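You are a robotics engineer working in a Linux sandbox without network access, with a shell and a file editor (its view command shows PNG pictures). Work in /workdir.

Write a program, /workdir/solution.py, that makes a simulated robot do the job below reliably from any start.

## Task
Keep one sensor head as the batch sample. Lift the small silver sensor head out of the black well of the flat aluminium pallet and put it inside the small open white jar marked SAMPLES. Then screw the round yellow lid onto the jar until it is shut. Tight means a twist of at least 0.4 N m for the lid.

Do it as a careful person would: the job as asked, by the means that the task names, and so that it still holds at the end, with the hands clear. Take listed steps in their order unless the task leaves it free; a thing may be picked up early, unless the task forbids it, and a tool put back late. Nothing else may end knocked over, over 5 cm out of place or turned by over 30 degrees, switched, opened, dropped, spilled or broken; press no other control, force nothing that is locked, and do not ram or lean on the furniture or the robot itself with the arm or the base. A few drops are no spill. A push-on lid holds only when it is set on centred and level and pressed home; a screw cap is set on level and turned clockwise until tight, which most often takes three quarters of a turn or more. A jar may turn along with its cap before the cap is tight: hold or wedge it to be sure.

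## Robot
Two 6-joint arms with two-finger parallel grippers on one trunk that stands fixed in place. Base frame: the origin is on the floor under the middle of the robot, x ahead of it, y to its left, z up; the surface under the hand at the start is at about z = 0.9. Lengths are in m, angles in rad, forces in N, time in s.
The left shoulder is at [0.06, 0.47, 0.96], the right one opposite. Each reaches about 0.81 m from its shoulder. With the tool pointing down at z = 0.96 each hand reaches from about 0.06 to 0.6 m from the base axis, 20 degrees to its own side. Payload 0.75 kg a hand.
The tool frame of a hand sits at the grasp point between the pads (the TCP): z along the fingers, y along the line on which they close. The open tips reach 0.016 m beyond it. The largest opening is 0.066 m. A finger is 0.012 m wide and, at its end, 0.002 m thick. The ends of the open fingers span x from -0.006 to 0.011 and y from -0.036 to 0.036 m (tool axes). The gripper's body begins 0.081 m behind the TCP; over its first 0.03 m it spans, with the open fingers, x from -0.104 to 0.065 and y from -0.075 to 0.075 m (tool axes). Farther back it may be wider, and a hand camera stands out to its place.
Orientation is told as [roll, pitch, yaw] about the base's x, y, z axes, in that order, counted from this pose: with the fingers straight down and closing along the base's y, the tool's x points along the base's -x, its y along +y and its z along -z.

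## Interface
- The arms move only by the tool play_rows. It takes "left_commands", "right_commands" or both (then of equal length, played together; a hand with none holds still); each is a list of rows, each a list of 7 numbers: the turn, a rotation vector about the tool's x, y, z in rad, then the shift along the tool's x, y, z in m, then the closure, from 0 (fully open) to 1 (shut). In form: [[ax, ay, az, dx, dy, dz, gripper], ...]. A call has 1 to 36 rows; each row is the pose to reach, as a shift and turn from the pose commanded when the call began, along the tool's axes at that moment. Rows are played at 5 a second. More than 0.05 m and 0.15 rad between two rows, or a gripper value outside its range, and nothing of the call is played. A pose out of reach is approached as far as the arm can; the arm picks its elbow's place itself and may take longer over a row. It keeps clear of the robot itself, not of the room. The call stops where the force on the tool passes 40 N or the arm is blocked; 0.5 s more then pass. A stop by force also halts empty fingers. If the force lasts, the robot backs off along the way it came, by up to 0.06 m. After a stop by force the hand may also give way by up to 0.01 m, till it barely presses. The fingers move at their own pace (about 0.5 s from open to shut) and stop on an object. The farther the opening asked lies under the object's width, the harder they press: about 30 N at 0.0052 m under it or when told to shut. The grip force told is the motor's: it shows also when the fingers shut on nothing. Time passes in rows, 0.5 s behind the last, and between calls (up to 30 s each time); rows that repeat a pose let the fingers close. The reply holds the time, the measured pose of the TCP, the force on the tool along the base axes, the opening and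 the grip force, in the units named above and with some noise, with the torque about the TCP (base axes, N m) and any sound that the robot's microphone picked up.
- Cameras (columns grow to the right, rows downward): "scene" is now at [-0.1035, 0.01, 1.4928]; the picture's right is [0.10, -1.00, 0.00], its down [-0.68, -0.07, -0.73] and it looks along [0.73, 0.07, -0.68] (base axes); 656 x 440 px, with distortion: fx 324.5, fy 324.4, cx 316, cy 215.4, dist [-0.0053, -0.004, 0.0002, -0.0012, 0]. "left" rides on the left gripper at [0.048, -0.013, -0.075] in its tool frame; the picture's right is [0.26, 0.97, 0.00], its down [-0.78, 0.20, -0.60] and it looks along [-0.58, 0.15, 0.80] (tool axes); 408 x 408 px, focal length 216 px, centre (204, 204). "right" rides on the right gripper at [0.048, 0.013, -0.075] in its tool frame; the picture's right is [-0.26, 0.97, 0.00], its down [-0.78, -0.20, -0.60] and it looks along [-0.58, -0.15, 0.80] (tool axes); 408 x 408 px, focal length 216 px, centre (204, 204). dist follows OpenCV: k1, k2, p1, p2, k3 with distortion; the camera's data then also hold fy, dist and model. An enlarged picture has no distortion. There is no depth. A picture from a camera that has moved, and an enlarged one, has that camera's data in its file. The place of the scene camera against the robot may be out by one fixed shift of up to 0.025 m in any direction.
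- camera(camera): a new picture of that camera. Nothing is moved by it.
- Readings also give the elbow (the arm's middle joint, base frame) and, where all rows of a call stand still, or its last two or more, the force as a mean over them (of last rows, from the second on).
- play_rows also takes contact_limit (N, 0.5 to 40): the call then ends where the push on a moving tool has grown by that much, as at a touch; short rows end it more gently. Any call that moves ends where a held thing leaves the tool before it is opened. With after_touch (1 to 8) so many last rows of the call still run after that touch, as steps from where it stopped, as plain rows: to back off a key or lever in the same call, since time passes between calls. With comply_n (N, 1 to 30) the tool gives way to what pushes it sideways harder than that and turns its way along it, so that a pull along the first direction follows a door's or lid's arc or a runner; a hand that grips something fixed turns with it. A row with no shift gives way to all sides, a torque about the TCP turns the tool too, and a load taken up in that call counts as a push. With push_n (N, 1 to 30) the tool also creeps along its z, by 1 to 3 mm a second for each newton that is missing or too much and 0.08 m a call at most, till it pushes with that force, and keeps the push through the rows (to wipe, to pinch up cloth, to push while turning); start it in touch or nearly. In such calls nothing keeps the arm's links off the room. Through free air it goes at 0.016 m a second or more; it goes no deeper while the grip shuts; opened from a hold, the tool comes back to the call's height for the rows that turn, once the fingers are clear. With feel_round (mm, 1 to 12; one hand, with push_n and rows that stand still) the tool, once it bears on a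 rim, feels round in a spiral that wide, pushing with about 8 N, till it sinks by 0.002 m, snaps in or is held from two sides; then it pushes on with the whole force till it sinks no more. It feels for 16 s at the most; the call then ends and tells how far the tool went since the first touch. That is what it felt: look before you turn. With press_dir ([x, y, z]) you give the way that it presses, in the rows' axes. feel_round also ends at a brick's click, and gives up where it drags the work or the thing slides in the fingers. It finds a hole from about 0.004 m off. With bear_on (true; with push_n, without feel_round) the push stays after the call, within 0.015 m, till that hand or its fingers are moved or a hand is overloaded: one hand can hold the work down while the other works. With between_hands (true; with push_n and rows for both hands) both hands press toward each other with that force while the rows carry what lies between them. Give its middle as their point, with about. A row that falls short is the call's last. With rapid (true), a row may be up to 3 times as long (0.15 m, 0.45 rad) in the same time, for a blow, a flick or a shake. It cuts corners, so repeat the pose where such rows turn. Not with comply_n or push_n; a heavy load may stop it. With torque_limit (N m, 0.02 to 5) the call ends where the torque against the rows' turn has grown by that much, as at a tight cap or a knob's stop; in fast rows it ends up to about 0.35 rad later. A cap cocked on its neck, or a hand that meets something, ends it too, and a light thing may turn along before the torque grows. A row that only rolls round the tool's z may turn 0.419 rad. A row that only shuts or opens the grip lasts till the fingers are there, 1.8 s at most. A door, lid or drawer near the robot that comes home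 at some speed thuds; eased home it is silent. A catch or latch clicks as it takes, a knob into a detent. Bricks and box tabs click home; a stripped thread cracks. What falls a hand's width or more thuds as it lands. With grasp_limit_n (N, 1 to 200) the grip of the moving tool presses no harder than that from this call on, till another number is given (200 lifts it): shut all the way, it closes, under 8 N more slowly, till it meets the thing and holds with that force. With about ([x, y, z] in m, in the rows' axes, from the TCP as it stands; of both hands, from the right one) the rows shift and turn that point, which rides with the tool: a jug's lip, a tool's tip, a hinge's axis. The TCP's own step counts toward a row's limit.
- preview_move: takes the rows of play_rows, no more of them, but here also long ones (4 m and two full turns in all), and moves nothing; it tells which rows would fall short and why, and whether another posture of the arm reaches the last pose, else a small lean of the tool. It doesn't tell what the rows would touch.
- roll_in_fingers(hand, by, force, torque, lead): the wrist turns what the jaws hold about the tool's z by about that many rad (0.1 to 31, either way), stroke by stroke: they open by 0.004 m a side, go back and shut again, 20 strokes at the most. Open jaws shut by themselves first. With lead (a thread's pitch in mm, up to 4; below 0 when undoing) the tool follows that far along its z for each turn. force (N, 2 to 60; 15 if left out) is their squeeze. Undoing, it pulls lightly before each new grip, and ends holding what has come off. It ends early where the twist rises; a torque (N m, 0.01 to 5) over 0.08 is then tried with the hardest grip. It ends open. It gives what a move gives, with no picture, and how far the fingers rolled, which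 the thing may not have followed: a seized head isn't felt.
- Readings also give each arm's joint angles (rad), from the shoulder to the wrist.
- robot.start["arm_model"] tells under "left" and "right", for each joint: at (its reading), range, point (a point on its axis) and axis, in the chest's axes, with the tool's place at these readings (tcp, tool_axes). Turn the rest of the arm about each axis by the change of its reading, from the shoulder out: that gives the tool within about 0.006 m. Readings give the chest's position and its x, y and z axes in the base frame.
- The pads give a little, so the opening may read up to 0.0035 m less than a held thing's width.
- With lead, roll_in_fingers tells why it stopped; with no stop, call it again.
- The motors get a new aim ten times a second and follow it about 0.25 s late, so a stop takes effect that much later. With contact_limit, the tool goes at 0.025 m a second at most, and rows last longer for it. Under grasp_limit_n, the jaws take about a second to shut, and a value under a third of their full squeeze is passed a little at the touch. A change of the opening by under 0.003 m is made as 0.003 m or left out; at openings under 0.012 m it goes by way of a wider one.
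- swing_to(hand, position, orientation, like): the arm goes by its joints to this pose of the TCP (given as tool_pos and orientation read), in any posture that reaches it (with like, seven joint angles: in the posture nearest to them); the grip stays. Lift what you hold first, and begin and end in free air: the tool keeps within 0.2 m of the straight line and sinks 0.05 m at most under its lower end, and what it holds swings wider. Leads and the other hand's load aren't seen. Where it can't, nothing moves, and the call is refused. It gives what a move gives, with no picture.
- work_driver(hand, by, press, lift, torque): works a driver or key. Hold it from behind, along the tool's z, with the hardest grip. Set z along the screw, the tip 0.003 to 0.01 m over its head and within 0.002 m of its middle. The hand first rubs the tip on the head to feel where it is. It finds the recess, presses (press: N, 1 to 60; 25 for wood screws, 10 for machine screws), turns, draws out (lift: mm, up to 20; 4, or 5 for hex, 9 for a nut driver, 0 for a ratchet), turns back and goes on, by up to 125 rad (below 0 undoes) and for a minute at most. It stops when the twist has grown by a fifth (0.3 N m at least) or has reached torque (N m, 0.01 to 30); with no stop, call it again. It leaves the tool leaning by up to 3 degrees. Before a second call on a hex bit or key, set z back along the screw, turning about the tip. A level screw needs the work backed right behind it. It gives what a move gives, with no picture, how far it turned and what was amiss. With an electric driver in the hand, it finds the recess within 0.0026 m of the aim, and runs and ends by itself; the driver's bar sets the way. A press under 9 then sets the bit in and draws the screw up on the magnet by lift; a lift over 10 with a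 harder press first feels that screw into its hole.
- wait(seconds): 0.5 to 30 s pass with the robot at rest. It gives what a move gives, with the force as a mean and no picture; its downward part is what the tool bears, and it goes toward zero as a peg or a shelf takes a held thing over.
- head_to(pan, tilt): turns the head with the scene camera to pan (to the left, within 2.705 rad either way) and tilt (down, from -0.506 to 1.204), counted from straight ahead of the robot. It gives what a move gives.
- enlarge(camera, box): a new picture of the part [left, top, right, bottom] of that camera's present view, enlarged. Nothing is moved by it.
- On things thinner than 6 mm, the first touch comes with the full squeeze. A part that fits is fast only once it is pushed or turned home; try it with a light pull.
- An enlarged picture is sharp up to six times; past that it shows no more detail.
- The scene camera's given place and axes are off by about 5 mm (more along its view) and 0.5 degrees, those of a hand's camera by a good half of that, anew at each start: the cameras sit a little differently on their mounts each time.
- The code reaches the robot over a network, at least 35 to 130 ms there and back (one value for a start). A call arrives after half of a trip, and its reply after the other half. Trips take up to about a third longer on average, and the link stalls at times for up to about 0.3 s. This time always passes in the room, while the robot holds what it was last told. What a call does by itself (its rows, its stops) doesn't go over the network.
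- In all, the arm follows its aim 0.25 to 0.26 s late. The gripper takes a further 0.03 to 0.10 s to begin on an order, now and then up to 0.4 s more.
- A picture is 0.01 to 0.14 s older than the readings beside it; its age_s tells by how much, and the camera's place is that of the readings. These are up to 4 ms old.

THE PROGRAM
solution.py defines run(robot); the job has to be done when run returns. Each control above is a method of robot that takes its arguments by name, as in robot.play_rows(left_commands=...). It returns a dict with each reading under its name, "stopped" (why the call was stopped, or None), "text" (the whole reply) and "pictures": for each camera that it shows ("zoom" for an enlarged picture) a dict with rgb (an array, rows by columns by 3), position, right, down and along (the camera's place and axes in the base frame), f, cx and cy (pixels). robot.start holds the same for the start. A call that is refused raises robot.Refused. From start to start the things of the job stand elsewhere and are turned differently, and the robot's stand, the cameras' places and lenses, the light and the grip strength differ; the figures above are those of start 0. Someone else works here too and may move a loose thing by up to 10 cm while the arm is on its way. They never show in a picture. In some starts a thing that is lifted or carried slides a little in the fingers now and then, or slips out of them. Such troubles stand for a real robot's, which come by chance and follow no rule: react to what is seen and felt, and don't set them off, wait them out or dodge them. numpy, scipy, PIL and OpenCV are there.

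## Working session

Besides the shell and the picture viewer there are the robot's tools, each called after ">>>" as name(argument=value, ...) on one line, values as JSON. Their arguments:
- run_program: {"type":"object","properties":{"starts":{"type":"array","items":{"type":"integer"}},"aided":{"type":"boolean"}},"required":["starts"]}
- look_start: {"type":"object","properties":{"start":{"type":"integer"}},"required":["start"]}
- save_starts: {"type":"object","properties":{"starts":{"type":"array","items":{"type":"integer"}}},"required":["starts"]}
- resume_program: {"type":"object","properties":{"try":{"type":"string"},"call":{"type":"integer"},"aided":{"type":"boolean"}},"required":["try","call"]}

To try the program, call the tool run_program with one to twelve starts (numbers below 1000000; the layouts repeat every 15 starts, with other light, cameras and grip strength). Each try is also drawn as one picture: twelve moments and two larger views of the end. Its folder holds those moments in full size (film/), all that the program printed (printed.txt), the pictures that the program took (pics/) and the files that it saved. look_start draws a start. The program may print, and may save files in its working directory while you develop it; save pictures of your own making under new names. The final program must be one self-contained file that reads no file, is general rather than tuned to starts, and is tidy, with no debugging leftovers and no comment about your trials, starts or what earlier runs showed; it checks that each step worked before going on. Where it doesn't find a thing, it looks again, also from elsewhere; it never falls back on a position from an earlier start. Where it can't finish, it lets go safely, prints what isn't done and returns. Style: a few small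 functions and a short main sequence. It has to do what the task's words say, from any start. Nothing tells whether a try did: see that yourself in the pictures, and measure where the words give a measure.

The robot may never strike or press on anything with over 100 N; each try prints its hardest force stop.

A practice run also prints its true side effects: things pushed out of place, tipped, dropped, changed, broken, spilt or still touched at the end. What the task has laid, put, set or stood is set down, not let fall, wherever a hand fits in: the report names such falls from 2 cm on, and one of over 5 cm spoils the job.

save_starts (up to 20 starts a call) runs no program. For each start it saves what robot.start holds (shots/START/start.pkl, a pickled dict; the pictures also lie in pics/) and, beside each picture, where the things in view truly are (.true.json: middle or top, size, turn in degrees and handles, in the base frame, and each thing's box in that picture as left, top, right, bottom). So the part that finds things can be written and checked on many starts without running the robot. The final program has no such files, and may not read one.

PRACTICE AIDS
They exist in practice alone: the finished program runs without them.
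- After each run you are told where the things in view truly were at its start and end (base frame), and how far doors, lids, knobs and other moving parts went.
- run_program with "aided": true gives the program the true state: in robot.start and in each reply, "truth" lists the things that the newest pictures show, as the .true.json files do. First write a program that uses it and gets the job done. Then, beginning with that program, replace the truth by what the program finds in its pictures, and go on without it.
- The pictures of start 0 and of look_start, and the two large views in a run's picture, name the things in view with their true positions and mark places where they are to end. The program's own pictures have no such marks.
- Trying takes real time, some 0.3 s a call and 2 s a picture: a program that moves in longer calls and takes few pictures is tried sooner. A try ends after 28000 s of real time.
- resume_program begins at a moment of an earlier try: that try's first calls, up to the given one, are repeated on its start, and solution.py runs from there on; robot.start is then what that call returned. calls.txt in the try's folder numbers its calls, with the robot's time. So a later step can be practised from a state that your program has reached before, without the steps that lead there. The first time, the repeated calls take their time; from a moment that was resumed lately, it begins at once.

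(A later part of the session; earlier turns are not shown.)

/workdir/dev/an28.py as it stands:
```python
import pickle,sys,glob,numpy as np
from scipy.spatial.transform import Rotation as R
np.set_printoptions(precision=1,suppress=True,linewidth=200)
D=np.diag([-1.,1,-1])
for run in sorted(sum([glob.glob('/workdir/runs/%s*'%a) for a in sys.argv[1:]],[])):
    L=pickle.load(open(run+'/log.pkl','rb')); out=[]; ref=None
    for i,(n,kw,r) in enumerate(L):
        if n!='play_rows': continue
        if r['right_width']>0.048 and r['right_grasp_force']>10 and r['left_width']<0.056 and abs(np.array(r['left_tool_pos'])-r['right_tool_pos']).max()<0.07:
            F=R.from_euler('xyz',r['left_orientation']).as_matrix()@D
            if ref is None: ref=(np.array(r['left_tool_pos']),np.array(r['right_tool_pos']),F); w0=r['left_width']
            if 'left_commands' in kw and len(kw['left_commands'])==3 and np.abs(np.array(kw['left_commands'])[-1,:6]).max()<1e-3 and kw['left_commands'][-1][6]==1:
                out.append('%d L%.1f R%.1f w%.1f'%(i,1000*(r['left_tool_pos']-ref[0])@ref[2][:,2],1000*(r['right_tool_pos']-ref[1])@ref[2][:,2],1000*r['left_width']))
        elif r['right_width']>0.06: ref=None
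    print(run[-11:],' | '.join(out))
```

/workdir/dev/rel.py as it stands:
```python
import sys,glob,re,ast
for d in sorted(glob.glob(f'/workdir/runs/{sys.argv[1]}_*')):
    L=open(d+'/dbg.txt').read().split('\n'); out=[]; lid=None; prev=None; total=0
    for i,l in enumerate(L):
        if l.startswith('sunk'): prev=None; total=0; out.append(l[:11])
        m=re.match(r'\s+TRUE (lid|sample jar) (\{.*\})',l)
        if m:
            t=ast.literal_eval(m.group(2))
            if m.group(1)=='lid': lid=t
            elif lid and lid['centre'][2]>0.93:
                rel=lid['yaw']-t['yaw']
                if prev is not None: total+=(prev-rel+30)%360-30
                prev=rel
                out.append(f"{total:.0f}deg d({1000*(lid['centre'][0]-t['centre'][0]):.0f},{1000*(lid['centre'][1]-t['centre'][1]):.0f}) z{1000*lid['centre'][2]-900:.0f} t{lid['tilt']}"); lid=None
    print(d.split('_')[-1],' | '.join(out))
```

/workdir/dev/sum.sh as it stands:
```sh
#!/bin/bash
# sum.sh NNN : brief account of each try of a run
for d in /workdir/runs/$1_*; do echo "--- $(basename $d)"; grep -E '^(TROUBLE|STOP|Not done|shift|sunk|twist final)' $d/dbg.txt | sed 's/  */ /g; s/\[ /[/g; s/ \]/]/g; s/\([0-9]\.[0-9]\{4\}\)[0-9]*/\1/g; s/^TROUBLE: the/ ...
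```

View /workdir/pics/s.png

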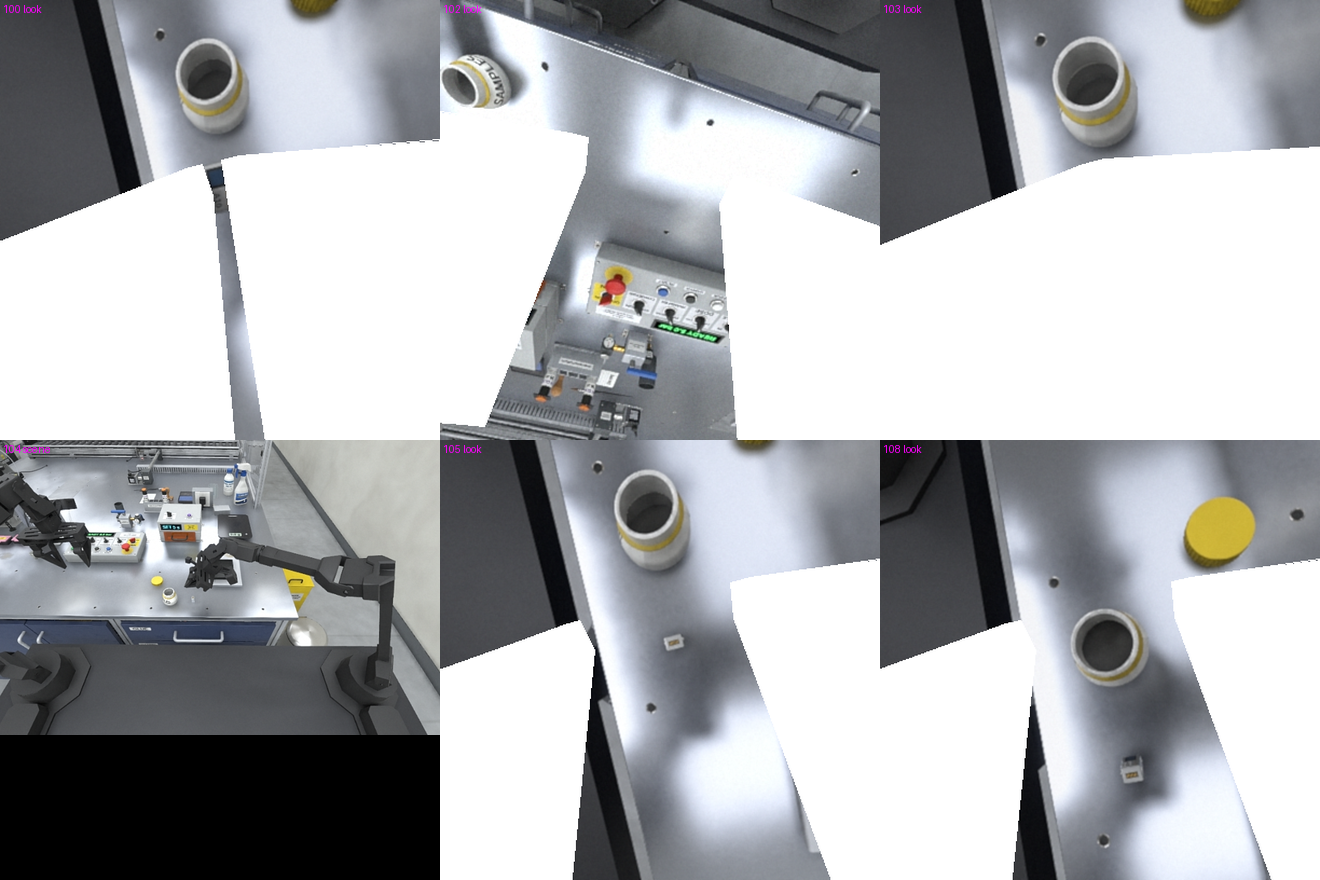

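>>> run_program(starts=[62,63,64,65,66,67,68,69,70,71], aided=true)

```text
start 62: the program ran to its end; ended at 286 s after 272 calls; force stops 0; side effects: none; picture: runs/030_start62/film.png
truly, at the start (base frame, m): sensor head middle [0.47, -0.04, 0.921], turned -90.0 degrees; sample jar middle [0.321, 0.133, 0.924], turned -148.0 degrees; lid middle [0.41, 0.2, 0.906], turned -90.0 degrees; conveyor pallet middle [0.47, -0.04, 0.912], turned -90.0 degrees; red emergency stop button middle [0.548, 0.345, 0.965], slid to 0.0 (shut 0.0, open 0.006); blue reset button middle [0.553, 0.425, 0.95], slid to -0.0 (shut 0.0, open 0.003); main switch middle [0.607, 0.335, 0.954], turned to 90.0 degrees (shut 0.0, open 90.0); black camera button middle [0.553, 0.475, 0.95], slid to -0.0 (shut 0.0, open 0.003); conveyor switch middle [0.607, 0.395, 0.954], turned to 0.0 degrees (shut 0.0, open 70.0); transfer switch middle [0.607, 0.455, 0.954], turned to 0.0 degrees (shut 0.0, open 70.0); top right drawer middle [0.427, 0.032, 0.748], slid to 0.0 (shut 0.0, open 0.36); glue dose dial middle [0.607, 0.515, 0.954], turned to 55.0 degrees (shut 0.0, open 110.0); green glue button middle [0.553, 0.575, 0.95], slid to -0.0 (shut 0.0, open 0.003)
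truly, at the end (base frame, m): sample jar middle [0.325, 0.14, 0.924], turned -168.0 degrees; lid middle [0.325, 0.14, 0.946], turned 56.0 degrees; red emergency stop button middle [0.548, 0.345, 0.965], slid to 0.0 (shut 0.0, open 0.006); blue reset button middle [0.553, 0.425, 0.95], slid to -0.0 (shut 0.0, open 0.003); black camera button middle [0.553, 0.475, 0.95], slid to -0.0 (shut 0.0, open 0.003); main switch middle [0.607, 0.335, 0.954], turned to 90.0 degrees (shut 0.0, open 90.0); conveyor switch middle [0.607, 0.395, 0.954], turned to 0.0 degrees (shut 0.0, open 70.0); transfer switch middle [0.607, 0.455, 0.954], turned to 0.0 degrees (shut 0.0, open 70.0); glue dose dial middle [0.607, 0.515, 0.954], turned to 55.0 degrees (shut 0.0, open 110.0)
truly, parts that move: red emergency stop button slides from 0 (shut) to 6 (open) mm: 0 at the start, 0 to 0 on the way, 0 at the end; blue reset button slides from 0 (shut) to 3 (open) mm: -0 at the start, -0 to -0 on the way, -0 at the end; main switch turns from 0 (shut) to 90 (open) degrees: 90 at the start, 90 to 90 on the way, 90 at the end; black camera button slides from 0 (shut) to 3 (open) mm: -0 at the start, -0 to -0 on the way, -0 at the end; conveyor switch turns from 0 (shut) to 70 (open) degrees: 0 at the start, 0 to 0 on the way, 0 at the end; transfer switch turns from 0 (shut) to 70 (open) degrees: 0 at the start, 0 to 0 on the way, 0 at the end; top right drawer slides from 0 (shut) to 360 (open) mm: 0 at the start, 0 to 0 on the way, 0 at the end; glue dose dial turns from 0 (shut) to 110 (open) degrees: 55 at the start, 55 to 55 on the way, 55 at the end

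start 63: the program ran to its end; ended at 960 s after 1022 calls; force stops 0; side effects: sample jar tipped; sample jar was pushed out of place; picture: runs/030_start63/film.png
truly, at the start (base frame, m): sensor head middle [0.47, -0.09, 0.921], turned -90.0 degrees; sample jar middle [0.433, 0.075, 0.924], turned 91.0 degrees; lid middle [0.41, 0.15, 0.906], turned -90.0 degrees; conveyor pallet middle [0.47, -0.09, 0.912], turned -90.0 degrees; red emergency stop button middle [0.548, 0.295, 0.965], slid to 0.0 (shut 0.0, open 0.006); blue reset button middle [0.553, 0.375, 0.95], slid to -0.0 (shut 0.0, open 0.003); main switch middle [0.607, 0.285, 0.954], turned to 90.0 degrees (shut 0.0, open 90.0); conveyor switch middle [0.607, 0.345, 0.954], turned to 0.0 degrees (shut 0.0, open 70.0); top right drawer middle [0.427, -0.018, 0.748], slid to 0.0 (shut 0.0, open 0.36); transfer switch middle [0.607, 0.405, 0.954], turned to 0.0 degrees (shut 0.0, open 70.0); cure time dial middle [0.72, 0.13, 1.019], turned to 0.0 degrees (shut 0.0, open 110.0)
truly, at the end (base frame, m): sample jar middle [0.369, 0.129, 0.924], turned -175.0 degrees; lid middle [0.36, 0.152, 0.922], turned -139.0 degrees; red emergency stop button middle [0.548, 0.295, 0.965], slid to 0.0 (shut 0.0, open 0.006); blue reset button middle [0.553, 0.375, 0.95], slid to -0.0 (shut 0.0, open 0.003); black camera button middle [0.553, 0.425, 0.95], slid to -0.0 (shut 0.0, open 0.003); white gauge button middle [0.553, 0.475, 0.95], slid to -0.0 (shut 0.0, open 0.003); conveyor switch middle [0.607, 0.345, 0.954], turned to 0.0 degrees (shut 0.0, open 70.0); transfer switch middle [0.607, 0.405, 0.954], turned to 0.0 degrees (shut 0.0, open 70.0); main switch middle [0.607,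 0.285, 0.954], turned to 90.0 degrees (shut 0.0, open 90.0); glue dose dial middle [0.607, 0.465, 0.954], turned to 55.0 degrees (shut 0.0, open 110.0); conveyor pallet middle [0.47, -0.09, 0.912], turned -90.0 degrees; barrel end cap middle [0.325, 0.183, 0.738], turned -90.0 degrees; glue barrel middle [0.384, 0.183, 0.737], turned -90.0 degrees
truly, parts that move: red emergency stop button slides from 0 (shut) to 6 (open) mm: 0 at the start, 0 to 0 on the way, 0 at the end; blue reset button slides from 0 (shut) to 3 (open) mm: -0 at the start, -0 to -0 on the way, -0 at the end; main switch turns from 0 (shut) to 90 (open) degrees: 90 at the start, 90 to 90 on the way, 90 at the end; conveyor switch turns from 0 (shut) to 70 (open) degrees: 0 at the start, 0 to 0 on the way, 0 at the end; top right drawer slides from 0 (shut) to 360 (open) mm: 0 at the start, 0 to 0 on the way, 0 at the end; transfer switch turns from 0 (shut) to 70 (open) degrees: 0 at the start, 0 to 0 on the way, 0 at the end; cure time dial turns from 0 (shut) to 110 (open) degrees: 0 at the start, 0 to 0 on the way, 0 at the end; glue dose dial turns from 0 (shut) to 110 (open) degrees: 55 at the start, 55 to 55 on the way, 55 at the end

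start 64: the program ran to its end; ended at 374 s after 374 calls; force stops 0; side effects: none; picture: runs/030_start64/film.png
truly, at the start (base frame, m): sensor head middle [0.52, -0.14, 0.921], turned -90.0 degrees; sample jar middle [0.389, 0.06, 0.924], turned -154.0 degrees; lid middle [0.46, 0.1, 0.906], turned -90.0 degrees; conveyor pallet middle [0.52, -0.14, 0.912], turned -90.0 degrees; red emergency stop button middle [0.598, 0.245, 0.965], slid to 0.0 (shut 0.0, open 0.006); top right drawer middle [0.477, -0.068, 0.748], slid to 0.0 (shut 0.0, open 0.36); blue reset button middle [0.603, 0.325, 0.95], slid to -0.0 (shut 0.0, open 0.003); main switch middle [0.657, 0.235, 0.954], turned to 90.0 degrees (shut 0.0, open 90.0)
truly, at the end (base frame, m): sample jar middle [0.4, 0.06, 0.924], turned 157.0 degrees; lid middle [0.4, 0.06, 0.946], turned 35.0 degrees; red emergency stop button middle [0.598, 0.245, 0.965], slid to 0.0 (shut 0.0, open 0.006); conveyor pallet middle [0.52, -0.14, 0.912], turned -90.0 degrees; transfer switch middle [0.657, 0.355, 0.954], turned to 0.0 degrees (shut 0.0, open 70.0); glue dose dial middle [0.657, 0.415, 0.954], turned to 55.0 degrees (shut 0.0, open 110.0); conveyor switch middle [0.657, 0.295, 0.954], turned to 0.0 degrees (shut 0.0, open 70.0); shuttle switch middle [0.657, 0.475, 0.954], turned to 0.0 degrees (shut 0.0, open 70.0); main switch middle [0.657, 0.235, 0.954], turned to 90.0 degrees (shut 0.0, open 90.0)
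truly, parts that move: red emergency stop button slides from 0 (shut) to 6 (open) mm: 0 at the start, 0 to 0 on the way, 0 at the end; top right drawer slides from 0 (shut) to 360 (open) mm: 0 at the start, 0 to 0 on the way, 0 at the end; blue reset button slides from 0 (shut) to 3 (open) mm: -0 at the start, -0 to -0 on the way, -0 at the end; main switch turns from 0 (shut) to 90 (open) degrees: 90 at the start, 90 to 90 on the way, 90 at the end; black camera button slides from 0 (shut) to 3 (open) mm: -0 at the start, -0 to -0 on the way, -0 at the end; transfer switch turns from 0 (shut) to 70 (open) degrees: 0 at the start, 0 to 0 on the way, 0 at the end; conveyor switch turns from 0 (shut) to 70 (open) degrees: 0 at the start, 0 to 0 on the way, 0 at the end; glue dose dial turns from 0 (shut) to 110 (open) degrees: 55 at the start, 55 to 55 on the way, 55 at the end

start 65: the program ran to its end; ended at 242 s after 203 calls; force stops 0; side effects: none; picture: runs/030_start65/film.png
truly, at the start (base frame, m): sensor head middle [0.47, -0.09, 0.921], turned -90.0 degrees; sample jar middle [0.334, 0.095, 0.924], turned -176.0 degrees; lid middle [0.41, 0.15, 0.906], turned -90.0 degrees; conveyor pallet middle [0.47, -0.09, 0.912], turned -90.0 degrees; red emergency stop button middle [0.548, 0.295, 0.965], slid to 0.0 (shut 0.0, open 0.006); blue reset button middle [0.553, 0.375, 0.95], slid to -0.0 (shut 0.0, open 0.003); main switch middle [0.607, 0.285, 0.954], turned to 90.0 degrees (shut 0.0, open 90.0); black camera button middle [0.553, 0.425, 0.95], slid to -0.0 (shut 0.0, open 0.003); conveyor switch middle [0.607, 0.345, 0.954], turned to 0.0 degrees (shut 0.0, open 70.0); top right drawer middle [0.427, -0.018, 0.748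], slid to 0.0 (shut 0.0, open 0.36); transfer switch middle [0.607, 0.405, 0.954], turned to 0.0 degrees (shut 0.0, open 70.0); glue dose dial middle [0.607, 0.465, 0.954], turned to 55.0 degrees (shut 0.0, open 110.0)
truly, at the end (base frame, m): sample jar middle [0.337, 0.099, 0.924], turned 151.0 degrees; red emergency stop button middle [0.548, 0.295, 0.965], slid to 0.0 (shut 0.0, open 0.006); lid middle [0.337, 0.099, 0.946], turned 49.0 degrees; blue reset button middle [0.553, 0.375, 0.95], slid to -0.0 (shut 0.0, open 0.003); black camera button middle [0.553, 0.425, 0.95], slid to -0.0 (shut 0.0, open 0.003); white gauge button middle [0.553, 0.475, 0.95], slid to -0.0 (shut 0.0, open 0.003); conveyor switch middle [0.607, 0.345, 0.954], turned to 0.0 degrees (shut 0.0, open 70.0); transfer switch middle [0.607, 0.405, 0.954], turned to 0.0 degrees (shut 0.0, open 70.0); main switch middle [0.607, 0.285, 0.954], turned to 90.0 degrees (shut 0.0, open 90.0); glue dose dial middle [0.607, 0.465, 0.954], turned to 55.0 degrees (shut 0.0, open 110.0); conveyor pallet middle [0.47, -0.09, 0.912], turned -90.0 degrees
truly, parts that move: red emergency stop button slides from 0 (shut) to 6 (open) mm: 0 at the start, 0 to 0 on the way, 0 at the end; blue reset button slides from 0 (shut) to 3 (open) mm: -0 at the start, -0 to -0 on the way, -0 at the end; main switch turns from 0 (shut) to 90 (open) degrees: 90 at the start, 90 to 90 on the way, 90 at the end; black camera button slides from 0 (shut) to 3 (open) mm: -0 at the start, -0 to -0 on the way, -0 at the end; conveyor switch turns from 0 (shut) to 70 (open) degrees: 0 at the start, 0 to 0 on the way, 0 at the end; top right drawer slides from 0 (shut) to 360 (open) mm: 0 at the start, 0 to 0 on the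 way, 0 at the end; transfer switch turns from 0 (shut) to 70 (open) degrees: 0 at the start, 0 to 0 on the way, 0 at the end; glue dose dial turns from 0 (shut) to 110 (open) degrees: 55 at the start, 55 to 55 on the way, 55 at the end

start 66: the program ran to its end; ended at 329 s after 271 calls; force stops 0; side effects: none; picture: runs/030_start66/film.png
truly, at the start (base frame, m): sensor head middle [0.47, -0.19, 0.921], turned -90.0 degrees; sample jar middle [0.322, -0.095, 0.924], turned 30.0 degrees; lid middle [0.41, 0.05, 0.906], turned -90.0 degrees; conveyor pallet middle [0.47, -0.19, 0.912], turned -90.0 degrees; red emergency stop button middle [0.548, 0.195, 0.965], slid to 0.0 (shut 0.0, open 0.006); blue reset button middle [0.553, 0.275, 0.95], slid to -0.0 (shut 0.0, open 0.003); main switch middle [0.607, 0.185, 0.954], turned to 90.0 degrees (shut 0.0, open 90.0); conveyor switch middle [0.607, 0.245, 0.954], turned to 0.0 degrees (shut 0.0, open 70.0); black camera button middle [0.553, 0.325, 0.95], slid to -0.0 (shut 0.0, open 0.003); top right drawer middle [0.427, -0.118, 0.748], slid to 0.0 (shut 0.0, open 0.36); transfer switch middle [0.607, 0.305, 0.954], turned to 0.0 degrees (shut 0.0, open 70.0); white gauge button middle [0.553, 0.375, 0.95], slid to -0.0 (shut 0.0, open 0.003); cure time dial middle [0.72, 0.03, 1.019], turned to 0.0 degrees (shut 0.0, open 110.0)
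truly, at the end (base frame, m): sample jar middle [0.314, -0.085, 0.924], turned -143.0 degrees; white gauge button middle [0.553, 0.375, 0.95], slid to -0.0 (shut 0.0, open 0.003); black camera button middle [0.553, 0.325, 0.95], slid to -0.0 (shut 0.0, open 0.003); green glue button middle [0.553, 0.425, 0.95], slid to -0.0 (shut 0.0, open 0.003); blue reset button middle [0.553, 0.275, 0.95], slid to -0.0 (shut 0.0, open 0.003); lid middle [0.314, -0.085, 0.946], turned -92.0 degrees; conveyor pallet middle [0.47, -0.19, 0.912], turned -90.0 degrees; red emergency stop button middle [0.548, 0.195, 0.965], slid to 0.0 (shut 0.0, open 0.006); glue dose dial middle [0.607, 0.365, 0.954], turned to 55.0 degrees (shut 0.0, open 110.0); shuttle switch middle [0.607, 0.425, 0.954], turned to 0.0 degrees (shut 0.0, open 70.0); transfer switch middle [0.607, 0.305, 0.954], turned to 0.0 degrees (shut 0.0, open 70.0); conveyor switch middle [0.607, 0.245, 0.954], turned to 0.0 degrees (shut 0.0, open 70.0); main switch middle [0.607, 0.185, 0.954], turned to 90.0 degrees (shut 0.0, open 90.0); purge cup middle [0.55, 0.61, 0.915], turned -90.0 degrees
truly, parts that move: red emergency stop button slides from 0 (shut) to 6 (open) mm: 0 at the start, 0 to 0 on the way, 0 at the end; blue reset button slides from 0 (shut) to 3 (open) mm: -0 at the start, -0 to -0 on the way, -0 at the end; main switch turns from 0 (shut) to 90 (open) degrees: 90 at the start, 90 to 90 on the way, 90 at the end; conveyor switch turns from 0 (shut) to 70 (open) degrees: 0 at the start, 0 to 0 on the way, 0 at the end; black camera button slides from 0 (shut) to 3 (open) mm: -0 at the start, -0 to -0 on the way, -0 at the end; top right drawer slides from 0 (shut) to 360 (open) mm: 0 at the start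, 0 to 0 on the way, 0 at the end; transfer switch turns from 0 (shut) to 70 (open) degrees: 0 at the start, 0 to 0 on the way, 0 at the end; white gauge button slides from 0 (shut) to 3 (open) mm: -0 at the start, -0 to -0 on the way, -0 at the end

start 67: the program ran to its end; ended at 317 s after 252 calls; force stops 0; side effects: none; picture: runs/030_start67/film.png
truly, at the start (base frame, m): sensor head middle [0.47, -0.09, 0.921], turned -90.0 degrees; sample jar middle [0.329, 0.076, 0.924], turned 95.0 degrees; lid middle [0.41, 0.15, 0.906], turned -90.0 degrees; red emergency stop button middle [0.548, 0.295, 0.965], slid to 0.0 (shut 0.0, open 0.006); blue reset button middle [0.553, 0.375, 0.95], slid to -0.0 (shut 0.0, open 0.003); main switch middle [0.607, 0.285, 0.954], turned to 90.0 degrees (shut 0.0, open 90.0); conveyor switch middle [0.607, 0.345, 0.954], turned to 0.0 degrees (shut 0.0, open 70.0); black camera button middle [0.553, 0.425, 0.95], slid to -0.0 (shut 0.0, open 0.003); conveyor pallet middle [0.47, -0.09, 0.912], turned -90.0 degrees; transfer switch middle [0.607, 0.405, 0.954], turned to 0.0 degrees (shut 0.0, open 70.0); white gauge button middle [0.553, 0.475, 0.95], slid to -0.0 (shut 0.0, open 0.003); cure time dial middle [0.72, 0.13, 1.019], turned to 0.0 degrees (shut 0.0, open 110.0)
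truly, at the end (base frame, m): sample jar middle [0.326, 0.08, 0.924], turned -86.0 degrees; red emergency stop button middle [0.548, 0.295, 0.965], slid to 0.0 (shut 0.0, open 0.006); blue reset button middle [0.553, 0.375, 0.95], slid to -0.0 (shut 0.0, open 0.003); lid middle [0.326, 0.08, 0.946], turned -113.0 degrees; black camera button middle [0.553, 0.425, 0.95], slid to -0.0 (shut 0.0, open 0.003); white gauge button middle [0.553, 0.475, 0.95], slid to -0.0 (shut 0.0, open 0.003); conveyor switch middle [0.607, 0.345, 0.954], turned to 0.0 degrees (shut 0.0, open 70.0); transfer switch middle [0.607, 0.405, 0.954], turned to 0.0 degrees (shut 0.0, open 70.0); main switch middle [0.607, 0.285, 0.954], turned to 90.0 degrees (shut 0.0, open 90.0); glue dose dial middle [0.607, 0.465, 0.954], turned to 55.0 degrees (shut 0.0, open 110.0); conveyor pallet middle [0.47, -0.09, 0.912], turned -90.0 degrees
truly, parts that move: red emergency stop button slides from 0 (shut) to 6 (open) mm: 0 at the start, 0 to 0 on the way, 0 at the end; blue reset button slides from 0 (shut) to 3 (open) mm: -0 at the start, -0 to -0 on the way, -0 at the end; main switch turns from 0 (shut) to 90 (open) degrees: 90 at the start, 90 to 90 on the way, 90 at the end; conveyor switch turns from 0 (shut) to 70 (open) degrees: 0 at the start, 0 to 0 on the way, 0 at the end; black camera button slides from 0 (shut) to 3 (open) mm: -0 at the start, -0 to -0 on the way, -0 at the end; transfer switch turns from 0 (shut) to 70 (open) degrees: 0 at the start, 0 to 0 on the way, 0 at the end; white gauge button slides from 0 (shut) to 3 (open) mm: -0 at the start, -0 to -0 on the way, -0 at the end; cure time dial turns from 0 (shut) to 110 (open) degrees: 0 at the start, 0 to 0 on the way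, 0 at the end

start 68: the program ran to its end; ended at 325 s after 269 calls; force stops 0; side effects: none; picture: runs/030_start68/film.png
truly, at the start (base frame, m): sensor head middle [0.47, -0.14, 0.921], turned -90.0 degrees; sample jar middle [0.317, 0.001, 0.924], turned 21.0 degrees; lid middle [0.41, 0.1, 0.906], turned -90.0 degrees; conveyor pallet middle [0.47, -0.14, 0.912], turned -90.0 degrees; red emergency stop button middle [0.548, 0.245, 0.965], slid to 0.0 (shut 0.0, open 0.006); blue reset button middle [0.553, 0.325, 0.95], slid to -0.0 (shut 0.0, open 0.003); main switch middle [0.607, 0.235, 0.954], turned to 90.0 degrees (shut 0.0, open 90.0); top right drawer middle [0.427, -0.068, 0.748], slid to 0.0 (shut 0.0, open 0.36); black camera button middle [0.553, 0.375, 0.95], slid to -0.0 (shut 0.0, open 0.003); conveyor switch middle [0.607, 0.295, 0.954], turned to 0.0 degrees (shut 0.0, open 70.0)
truly, at the end (base frame, m): sample jar middle [0.319, -0.007, 0.924], turned -112.0 degrees; black camera button middle [0.553, 0.375, 0.95], slid to -0.0 (shut 0.0, open 0.003); blue reset button middle [0.553, 0.325, 0.95], slid to -0.0 (shut 0.0, open 0.003); white gauge button middle [0.553, 0.425, 0.95], slid to -0.0 (shut 0.0, open 0.003); red emergency stop button middle [0.548, 0.245, 0.965], slid to 0.0 (shut 0.0, open 0.006); green glue button middle [0.553, 0.475, 0.95], slid to -0.0 (shut 0.0, open 0.003); transfer switch middle [0.607, 0.355, 0.954], turned to 0.0 degrees (shut 0.0, open 70.0); glue dose dial middle [0.607, 0.415, 0.954], turned to 55.0 degrees (shut 0.0, open 110.0); conveyor switch middle [0.607, 0.295, 0.954], turned to 0.0 degrees (shut 0.0, open 70.0); conveyor pallet middle [0.47, -0.14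, 0.912], turned -90.0 degrees; shuttle switch middle [0.607, 0.475, 0.954], turned to 0.0 degrees (shut 0.0, open 70.0); main switch middle [0.607, 0.235, 0.954], turned to 90.0 degrees (shut 0.0, open 90.0); lid middle [0.319, -0.007, 0.946], turned -63.0 degrees
truly, parts that move: red emergency stop button slides from 0 (shut) to 6 (open) mm: 0 at the start, 0 to 0 on the way, 0 at the end; blue reset button slides from 0 (shut) to 3 (open) mm: -0 at the start, -0 to -0 on the way, -0 at the end; main switch turns from 0 (shut) to 90 (open) degrees: 90 at the start, 90 to 90 on the way, 90 at the end; top right drawer slides from 0 (shut) to 360 (open) mm: 0 at the start, 0 to 0 on the way, 0 at the end; black camera button slides from 0 (shut) to 3 (open) mm: -0 at the start, -0 to -0 on the way, -0 at the end; conveyor switch turns from 0 (shut) to 70 (open) degrees: 0 at the start, 0 to 0 on the way, 0 at the end; white gauge button slides from 0 (shut) to 3 (open) mm: -0 at the start, -0 to -0 on the way, -0 at the end; green glue button slides from 0 (shut) to 3 (open) mm: -0 at the start, -0 to -0 on the way, -0 at the end

start 69: the program ran to its end; ended at 438 s after 387 calls; force stops 0; side effects: none; picture: runs/030_start69/film.png
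truly, at the start (base frame, m): sensor head middle [0.47, -0.19, 0.921], turned -90.0 degrees; sample jar middle [0.317, -0.012, 0.924], turned -71.0 degrees; lid middle [0.41, 0.05, 0.906], turned -90.0 degrees; conveyor pallet middle [0.47, -0.19, 0.912], turned -90.0 degrees; red emergency stop button middle [0.548, 0.195, 0.965], slid to 0.0 (shut 0.0, open 0.006); blue reset button middle [0.553, 0.275, 0.95], slid to -0.0 (shut 0.0, open 0.003); main switch middle [0.607, 0.185, 0.954], turned to 90.0 degrees (shut 0.0, open 90.0); top right drawer middle [0.427, -0.118, 0.748], slid to 0.0 (shut 0.0, open 0.36); conveyor switch middle [0.607, 0.245, 0.954], turned to 0.0 degrees (shut 0.0, open 70.0); purple start button middle [0.72, -0.06, 1.015], slid to -0.0 (shut 0.0, open 0.003); transfer switch middle [0.607, 0.305, 0.954], turned to 0.0 degrees (shut 0.0, open 70.0); white gauge button middle [0.553, 0.375, 0.95], slid to -0.0 (shut 0.0, open 0.003)
truly, at the end (base frame, m): sample jar middle [0.322, -0.031, 0.924], turned 126.0 degrees; white gauge button middle [0.553, 0.375, 0.95], slid to -0.0 (shut 0.0, open 0.003); black camera button middle [0.553, 0.325, 0.95], slid to -0.0 (shut 0.0, open 0.003); green glue button middle [0.553, 0.425, 0.95], slid to -0.0 (shut 0.0, open 0.003); blue reset button middle [0.553, 0.275, 0.95], slid to -0.0 (shut 0.0, open 0.003); red emergency stop button middle [0.548, 0.195, 0.965], slid to 0.0 (shut 0.0, open 0.006); conveyor pallet middle [0.47, -0.19, 0.912], turned -90.0 degrees; glue dose dial middle [0.607, 0.365, 0.954], turned to 55.0 degrees (shut 0.0, open 110.0); transfer switch middle [0.607, 0.305, 0.954], turned to 0.0 degrees (shut 0.0, open 70.0); shuttle switch middle [0.607, 0.425,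 0.954], turned to 0.0 degrees (shut 0.0, open 70.0); conveyor switch middle [0.607, 0.245, 0.954], turned to 0.0 degrees (shut 0.0, open 70.0); lid middle [0.322, -0.031, 0.946], turned -72.0 degrees; main switch middle [0.607, 0.185, 0.954], turned to 90.0 degrees (shut 0.0, open 90.0); purge cup middle [0.55, 0.61, 0.915], turned -90.0 degrees
truly, parts that move: red emergency stop button slides from 0 (shut) to 6 (open) mm: 0 at the start, 0 to 0 on the way, 0 at the end; blue reset button slides from 0 (shut) to 3 (open) mm: -0 at the start, -0 to -0 on the way, -0 at the end; main switch turns from 0 (shut) to 90 (open) degrees: 90 at the start, 90 to 90 on the way, 90 at the end; top right drawer slides from 0 (shut) to 360 (open) mm: 0 at the start, 0 to 0 on the way, 0 at the end; conveyor switch turns from 0 (shut) to 70 (open) degrees: 0 at the start, 0 to 0 on the way, 0 at the end; purple start button slides from 0 (shut) to 3 (open) mm: -0 at the start, -0 to -0 on the way, -0 at the end; transfer switch turns from 0 (shut) to 70 (open) degrees: 0 at the start, 0 to 0 on the way, 0 at the end; white gauge button slides from 0 (shut) to 3 (open) mm: -0 at the start, -0 to -0 on the way, -0 at the end

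start 70: the program ran to its end; ended at 225 s after 190 calls; force stops 0; side effects: none; picture: runs/030_start70/film.png
truly, at the start (base frame, m): sensor head middle [0.52, -0.09, 0.921], turned -90.0 degrees; sample jar middle [0.408, 0.067, 0.924], turned -173.0 degrees; lid middle [0.46, 0.15, 0.906], turned -90.0 degrees; conveyor pallet middle [0.52, -0.09, 0.912], turned -90.0 degrees; red emergency stop button middle [0.598, 0.295, 0.965], slid to 0.0 (shut 0.0, open 0.006); top right drawer middle [0.477, -0.018, 0.748], slid to 0.0 (shut 0.0, open 0.36)
truly, at the end (base frame, m): sample jar middle [0.408, 0.072, 0.924], turned 171.0 degrees; lid middle [0.408, 0.072, 0.946], turned 44.0 degrees; red emergency stop button middle [0.598, 0.295, 0.965], slid to 0.0 (shut 0.0, open 0.006); blue reset button middle [0.603, 0.375, 0.95], slid to -0.0 (shut 0.0, open 0.003); black camera button middle [0.603, 0.425, 0.95], slid to -0.0 (shut 0.0, open 0.003); white gauge button middle [0.603, 0.475, 0.95], slid to -0.0 (shut 0.0, open 0.003); conveyor switch middle [0.657, 0.345, 0.954], turned to 0.0 degrees (shut 0.0, open 70.0); transfer switch middle [0.657, 0.405, 0.954], turned to 0.0 degrees (shut 0.0, open 70.0); main switch middle [0.657, 0.285, 0.954], turned to 90.0 degrees (shut 0.0, open 90.0); glue dose dial middle [0.657, 0.465, 0.954], turned to 55.0 degrees (shut 0.0, open 110.0); conveyor pallet middle [0.52, -0.09, 0.912], turned -90.0 degrees
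truly, parts that move: red emergency stop button slides from 0 (shut) to 6 (open) mm: 0 at the start, 0 to 0 on the way, 0 at the end; top right drawer slides from 0 (shut) to 360 (open) mm: 0 at the start, 0 to 0 on the way, 0 at the end; black camera button slides from 0 (shut) to 3 (open) mm: -0 at the start, -0 to -0 on the way, -0 at the end; white gauge button slides from 0 (shut) to 3 (open) mm: -0 at the start, -0 to -0 on the way, -0 at the end; green glue button slides from 0 (shut) to 3 (open) mm: -0 at the start, -0 to -0 on the way, -0 at the end; conveyor switch turns from 0 (shut) to 70 (open) degrees: 0 at the start, 0 to 0 on the way, 0 at the end; main switch turns from 0 (shut) to 90 (open) degrees: 90 at the start, 90 to 90 on the way, 90 at the end; glue dose dial turns from 0 (shut) to 110 (open) degrees: 55 at the start, 55 to 55 on the way, 55 at the end

start 71: the program ran to its end; ended at 252 s after 200 calls; force stops 0; side effects: none; picture: runs/030_start71/film.png
truly, at the start (base frame, m): sensor head middle [0.47, -0.09, 0.921], turned -90.0 degrees; sample jar middle [0.354, 0.079, 0.924], turned -126.0 degrees; lid middle [0.41, 0.15, 0.906], turned -90.0 degrees; conveyor pallet middle [0.47, -0.09, 0.912], turned -90.0 degrees; red emergency stop button middle [0.548, 0.295, 0.965], slid to 0.0 (shut 0.0, open 0.006); blue reset button middle [0.553, 0.375, 0.95], slid to -0.0 (shut 0.0, open 0.003); main switch middle [0.607, 0.285, 0.954], turned to 90.0 degrees (shut 0.0, open 90.0); conveyor switch middle [0.607, 0.345, 0.954], turned to 0.0 degrees (shut 0.0, open 70.0); black camera button middle [0.553, 0.425, 0.95], slid to -0.0 (shut 0.0, open 0.003); top right drawer middle [0.427, -0.018, 0.748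], slid to 0.0 (shut 0.0, open 0.36); transfer switch middle [0.607, 0.405, 0.954], turned to 0.0 degrees (shut 0.0, open 70.0); white gauge button middle [0.553, 0.475, 0.95], slid to -0.0 (shut 0.0, open 0.003); cure time dial middle [0.72, 0.13, 1.019], turned to 0.0 degrees (shut 0.0, open 110.0)
truly, at the end (base frame, m): sample jar middle [0.354, 0.084, 0.924], turned 119.0 degrees; red emergency stop button middle [0.548, 0.295, 0.965], slid to 0.0 (shut 0.0, open 0.006); black camera button middle [0.553, 0.425, 0.95], slid to -0.0 (shut 0.0, open 0.003); lid middle [0.354, 0.084, 0.946], turned -51.0 degrees; white gauge button middle [0.553, 0.475, 0.95], slid to -0.0 (shut 0.0, open 0.003); conveyor switch middle [0.607, 0.345, 0.954], turned to 0.0 degrees (shut 0.0, open 70.0); transfer switch middle [0.607, 0.405, 0.954], turned to 0.0 degrees (shut 0.0, open 70.0); main switch middle [0.607, 0.285, 0.954], turned to 90.0 degrees (shut 0.0, open 90.0); glue dose dial middle [0.607, 0.465, 0.954], turned to 55.0 degrees (shut 0.0, open 110.0); conveyor pallet middle [0.47, -0.09, 0.912], turned -90.0 degrees
truly, parts that move: red emergency stop button slides from 0 (shut) to 6 (open) mm: 0 at the start, 0 to 0 on the way, 0 at the end; blue reset button slides from 0 (shut) to 3 (open) mm: -0 at the start, -0 to -0 on the way, -0 at the end; main switch turns from 0 (shut) to 90 (open) degrees: 90 at the start, 90 to 90 on the way, 90 at the end; conveyor switch turns from 0 (shut) to 70 (open) degrees: 0 at the start, 0 to 0 on the way, 0 at the end; black camera button slides from 0 (shut) to 3 (open) mm: -0 at the start, -0 to -0 on the way, -0 at the end; top right drawer slides from 0 (shut) to 360 (open) mm: 0 at the start, 0 to 0 on the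 way, 0 at the end; transfer switch turns from 0 (shut) to 70 (open) degrees: 0 at the start, 0 to 0 on the way, 0 at the end; white gauge button slides from 0 (shut) to 3 (open) mm: -0 at the start, -0 to -0 on the way, -0 at the end
```

```bash
cd /workdir; dev/sum.sh 030; python dev/rel.py 030 | cut -c1-260; python dev/an28.py 030; grep -n -E "^(==|TROUBLE|STOP|sunk|shift|twist final|held \[)|TRUE (sample|lid)" runs/030_start63/dbg.txt | head -40 | cut -c1-170
```

```text
--- 030_start62
sunk -0.0004|! lid doesn't go onto the neck|sunk 0.0015|! lid doesn't go onto the neck|sunk 0.0052|twist final 0.78 lag 0.054
--- 030_start63
shift jar [-0.045 -0.005 0.] left|sunk 0.0048|! shut jar can't be found|19 ! jar can't be found|Not done: the lid isn't screwed tight onto the jar|Not done: the jar hasn't been seen to stand shut in its place
--- 030_start64
sunk 0.0060|STOP left t: 170.5|TROUBLE: stopped in row 7 (left hand): the held thing left the tool; the commanded pose is|twist final 0.87 lag 0.057|shift shut jar [0.0078 -0.0302 0.] left|! shut jar has been moved|shift shut jar [0.0081 -0.0297 0.] left|! shut jar has been moved|shift shut jar [0.0078 -0.03 0.] left|! shut jar has been moved|shift shut jar [0.0082 -0.0298 0.] left|! shut jar has been moved|shift shut jar [0.0085 -0.0294 0.] left|! shut jar has been moved|shift shut jar [0.0079 -0.0297 0.] left|! shut jar has been moved|shift shut jar [0.0083 -0.0299 0.] left
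--- 030_start65
sunk 0.0055|twist final 0.75 lag 0.045
--- 030_start66
shift jar [0. 0.115 0.] right|sunk 0.0057|twist final 0.77 lag 0.055|shift shut jar [-0.0064 -0.1132 -0.] right
--- 030_start67
! sensor head has been moved|sunk 0.0050|twist final 0.86 lag 0.056
--- 030_start68
shift jar [0. 0.03 0.] left|sunk 0.0052|twist final 0.86 lag 0.056|shift shut jar [-0.0001 -0.0387 -0.] left
--- 030_start69
shift jar [0. 0.04 0.] left|sunk 0.0037|! lid doesn't go onto the neck|! lid has slid in the fingers|sunk 0.0022|twist final 0.77 lag 0.052|shift shut jar [0.0051 -0.0489 0.] left
--- 030_start70
sunk 0.0050|twist final 0.85 lag 0.053
--- 030_start71
sunk 0.0057|twist final 0.78 lag 0.056
start62 sunk -0.000 | 0deg d(-1,0) z54 t2 | 0deg d(1,-1) z70 t2 | sunk 0.0015 | 0deg d(1,-1) z52 t4 | 1deg d(0,0) z67 t4 | sunk 0.0052 | 0deg d(1,-1) z49 t3 | 167deg d(0,0) z47 t0 | 163deg d(-1,10) z65 t28 | 269deg d(-1,10) z64 t28 | 266deg d(0,0) z46 t0
start63 sunk 0.0048 | 0deg d(1,0) z49 t2
start64 sunk 0.0060 | 0deg d(1,0) z49 t2 | 141deg d(0,0) z47 t0 | 141deg d(0,0) z47 t0 | 141deg d(1,10) z64 t28 | 271deg d(1,10) z63 t28 | 266deg d(0,0) z46 t0 | 266deg d(0,0) z46 t0 | 266deg d(0,0) z46 t0 | 266deg d(0,0) z46 t0 | 266deg d(0,0) z46 t0 | 266deg
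start65 sunk 0.0055 | 0deg d(1,0) z49 t2 | 152deg d(0,0) z47 t0 | 152deg d(1,10) z51 t27 | 267deg d(1,10) z50 t28 | 260deg d(0,0) z46 t0
start66 sunk 0.0057 | 0deg d(1,-1) z49 t3 | 14deg d(0,0) z48 t0 | 8deg d(2,12) z55 t30 | 260deg d(2,11) z53 t29 | 264deg d(0,0) z46 t0
start67 sunk 0.0050 | 0deg d(0,0) z49 t2 | -1deg d(0,0) z48 t0 | -2deg d(1,11) z66 t28 | 266deg d(1,10) z62 t28 | 262deg d(0,0) z46 t0
start68 sunk 0.0052 | 0deg d(1,-1) z49 t2 | 66deg d(0,0) z48 t0 | 64deg d(2,11) z58 t28 | 257deg d(1,10) z55 t28 | 263deg d(0,0) z46 t0
start69 sunk 0.0037 | 0deg d(0,-1) z50 t5 | 0deg d(0,-1) z65 t5 | sunk 0.0022 | 0deg d(0,-2) z49 t4 | 17deg d(0,0) z48 t0 | 20deg d(1,11) z67 t27 | 263deg d(1,10) z65 t27 | 263deg d(0,0) z46 t0
start70 sunk 0.0050 | 0deg d(1,0) z49 t2 | 167deg d(0,0) z47 t0 | 164deg d(2,10) z58 t28 | 266deg d(2,10) z57 t28 | 263deg d(0,0) z46 t0
start71 sunk 0.0057 | 0deg d(0,-1) z49 t2 | 71deg d(0,0) z48 t0 | 70deg d(0,12) z64 t29 | 262deg d(0,9) z60 t27 | 262deg d(0,0) z46 t0
030_start62 247 L-1.0 R-0.1 w42.2
030_start63 
030_start64 239 L1.0 R-0.6 w42.9 | 249 L0.2 R-0.5 w42.9
030_start65 174 L-1.0 R-0.2 w42.7
030_start66 189 L0.3 R-0.4 w42.7 | 199 L-1.0 R-1.1 w42.7 | 209 L-1.4 R-1.1 w42.7 | 219 L-1.6 R-0.9 w42.7
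030_start67 192 L-1.0 R-1.1 w42.6 | 205 L1.3 R-0.1 w42.9 | 215 L0.9 R0.3 w42.9 | 225 L-0.5 R0.0 w42.6
030_start68 192 L-0.3 R0.4 w42.6 | 202 L-0.4 R0.5 w42.6 | 212 L-0.9 R0.7 w42.7
030_start69 294 L3.0 R-1.5 w42.6 | 304 L1.9 R-1.9 w42.6 | 314 L1.1 R-1.9 w42.9 | 324 L0.8 R-1.3 w42.9
030_start70 162 L2.5 R0.1 w42.4
030_start71 159 L-0.3 R-0.5 w42.8 | 169 L-0.3 R0.4 w42.8 | 179 L0.1 R1.5 w42.5
13:== bag_head 13
19:shift jar [-0.045 -0.005  0.   ] left
115:   TRUE sample jar {'centre': [0.392, 0.071, 0.924], 'yaw': 95.0, 'tilt': 0, 'foot_top_z': [0.9, 0.948]}
120:== shut_jar 100
148:held [ 0.0002 -0.0005  0.0069] [-0.0128  0.001  -0.9999]
191:sunk 0.0048
192:   TRUE lid {'centre': [0.391, 0.071, 0.949], 'yaw': -55.0, 'tilt': 2, 'foot_top_z': [0.942, 0.956]}
193:   TRUE sample jar {'centre': [0.39, 0.071, 0.924], 'yaw': 94.0, 'tilt': 2, 'foot_top_z': [0.899, 0.95]}
203:   TRUE lid {'centre': [0.36, 0.152, 0.922], 'yaw': -139.0, 'tilt': 95, 'foot_top_z': [0.895, 0.95]}
204:   TRUE sample jar {'centre': [0.369, 0.129, 0.924], 'yaw': -175.0, 'tilt': 95, 'foot_top_z': [0.891, 0.958]}
205:== tighten_lid 172
233:TROUBLE: the shut jar can't be found
234:   TRUE lid {'centre': [0.36, 0.152, 0.922], 'yaw': -139.0, 'tilt': 95, 'foot_top_z': [0.895, 0.95]}
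235:   TRUE sample jar {'centre': [0.369, 0.129, 0.924], 'yaw': -175.0, 'tilt': 95, 'foot_top_z': [0.891, 0.958]}
237:== shut_jar 203
277:TROUBLE: the jar can't be found
278:   TRUE lid {'centre': [0.36, 0.152, 0.922], 'yaw': -139.0, 'tilt': 95, 'foot_top_z': [0.895, 0.95]}
279:   TRUE sample jar {'centre': [0.369, 0.129, 0.924], 'yaw': -175.0, 'tilt': 95, 'foot_top_z': [0.891, 0.958]}
281:== shut_jar 246
321:TROUBLE: the jar can't be found
322:   TRUE lid {'centre': [0.36, 0.152, 0.922], 'yaw': -139.0, 'tilt': 95, 'foot_top_z': [0.895, 0.95]}
323:   TRUE sample jar {'centre': [0.369, 0.129, 0.924], 'yaw': -175.0, 'tilt': 95, 'foot_top_z': [0.891, 0.958]}
325:== shut_jar 289
365:TROUBLE: the jar can't be found
366:   TRUE lid {'centre': [0.36, 0.152, 0.922], 'yaw': -139.0, 'tilt': 95, 'foot_top_z': [0.895, 0.95]}
367:   TRUE sample jar {'centre': [0.369, 0.129, 0.924], 'yaw': -175.0, 'tilt': 95, 'foot_top_z': [0.891, 0.958]}
369:== shut_jar 332
409:TROUBLE: the jar can't be found
410:   TRUE lid {'centre': [0.36, 0.152, 0.922], 'yaw': -139.0, 'tilt': 95, 'foot_top_z': [0.895, 0.95]}
411:   TRUE sample jar {'centre': [0.369, 0.129, 0.924], 'yaw': -175.0, 'tilt': 95, 'foot_top_z': [0.891, 0.958]}
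413:== shut_jar 375
453:TROUBLE: the jar can't be found
454:   TRUE lid {'centre': [0.36, 0.152, 0.922], 'yaw': -139.0, 'tilt': 95, 'foot_top_z': [0.895, 0.95]}
455:   TRUE sample jar {'centre': [0.369, 0.129, 0.924], 'yaw': -175.0, 'tilt': 95, 'foot_top_z': [0.891, 0.958]}
457:== shut_jar 418
497:TROUBLE: the jar can't be found
498:   TRUE lid {'centre': [0.36, 0.152, 0.922], 'yaw': -139.0, 'tilt': 95, 'foot_top_z': [0.895, 0.95]}
499:   TRUE sample jar {'centre': [0.369, 0.129, 0.924], 'yaw': -175.0, 'tilt': 95, 'foot_top_z': [0.891, 0.958]}
501:== shut_jar 461
541:TROUBLE: the jar can't be found
```

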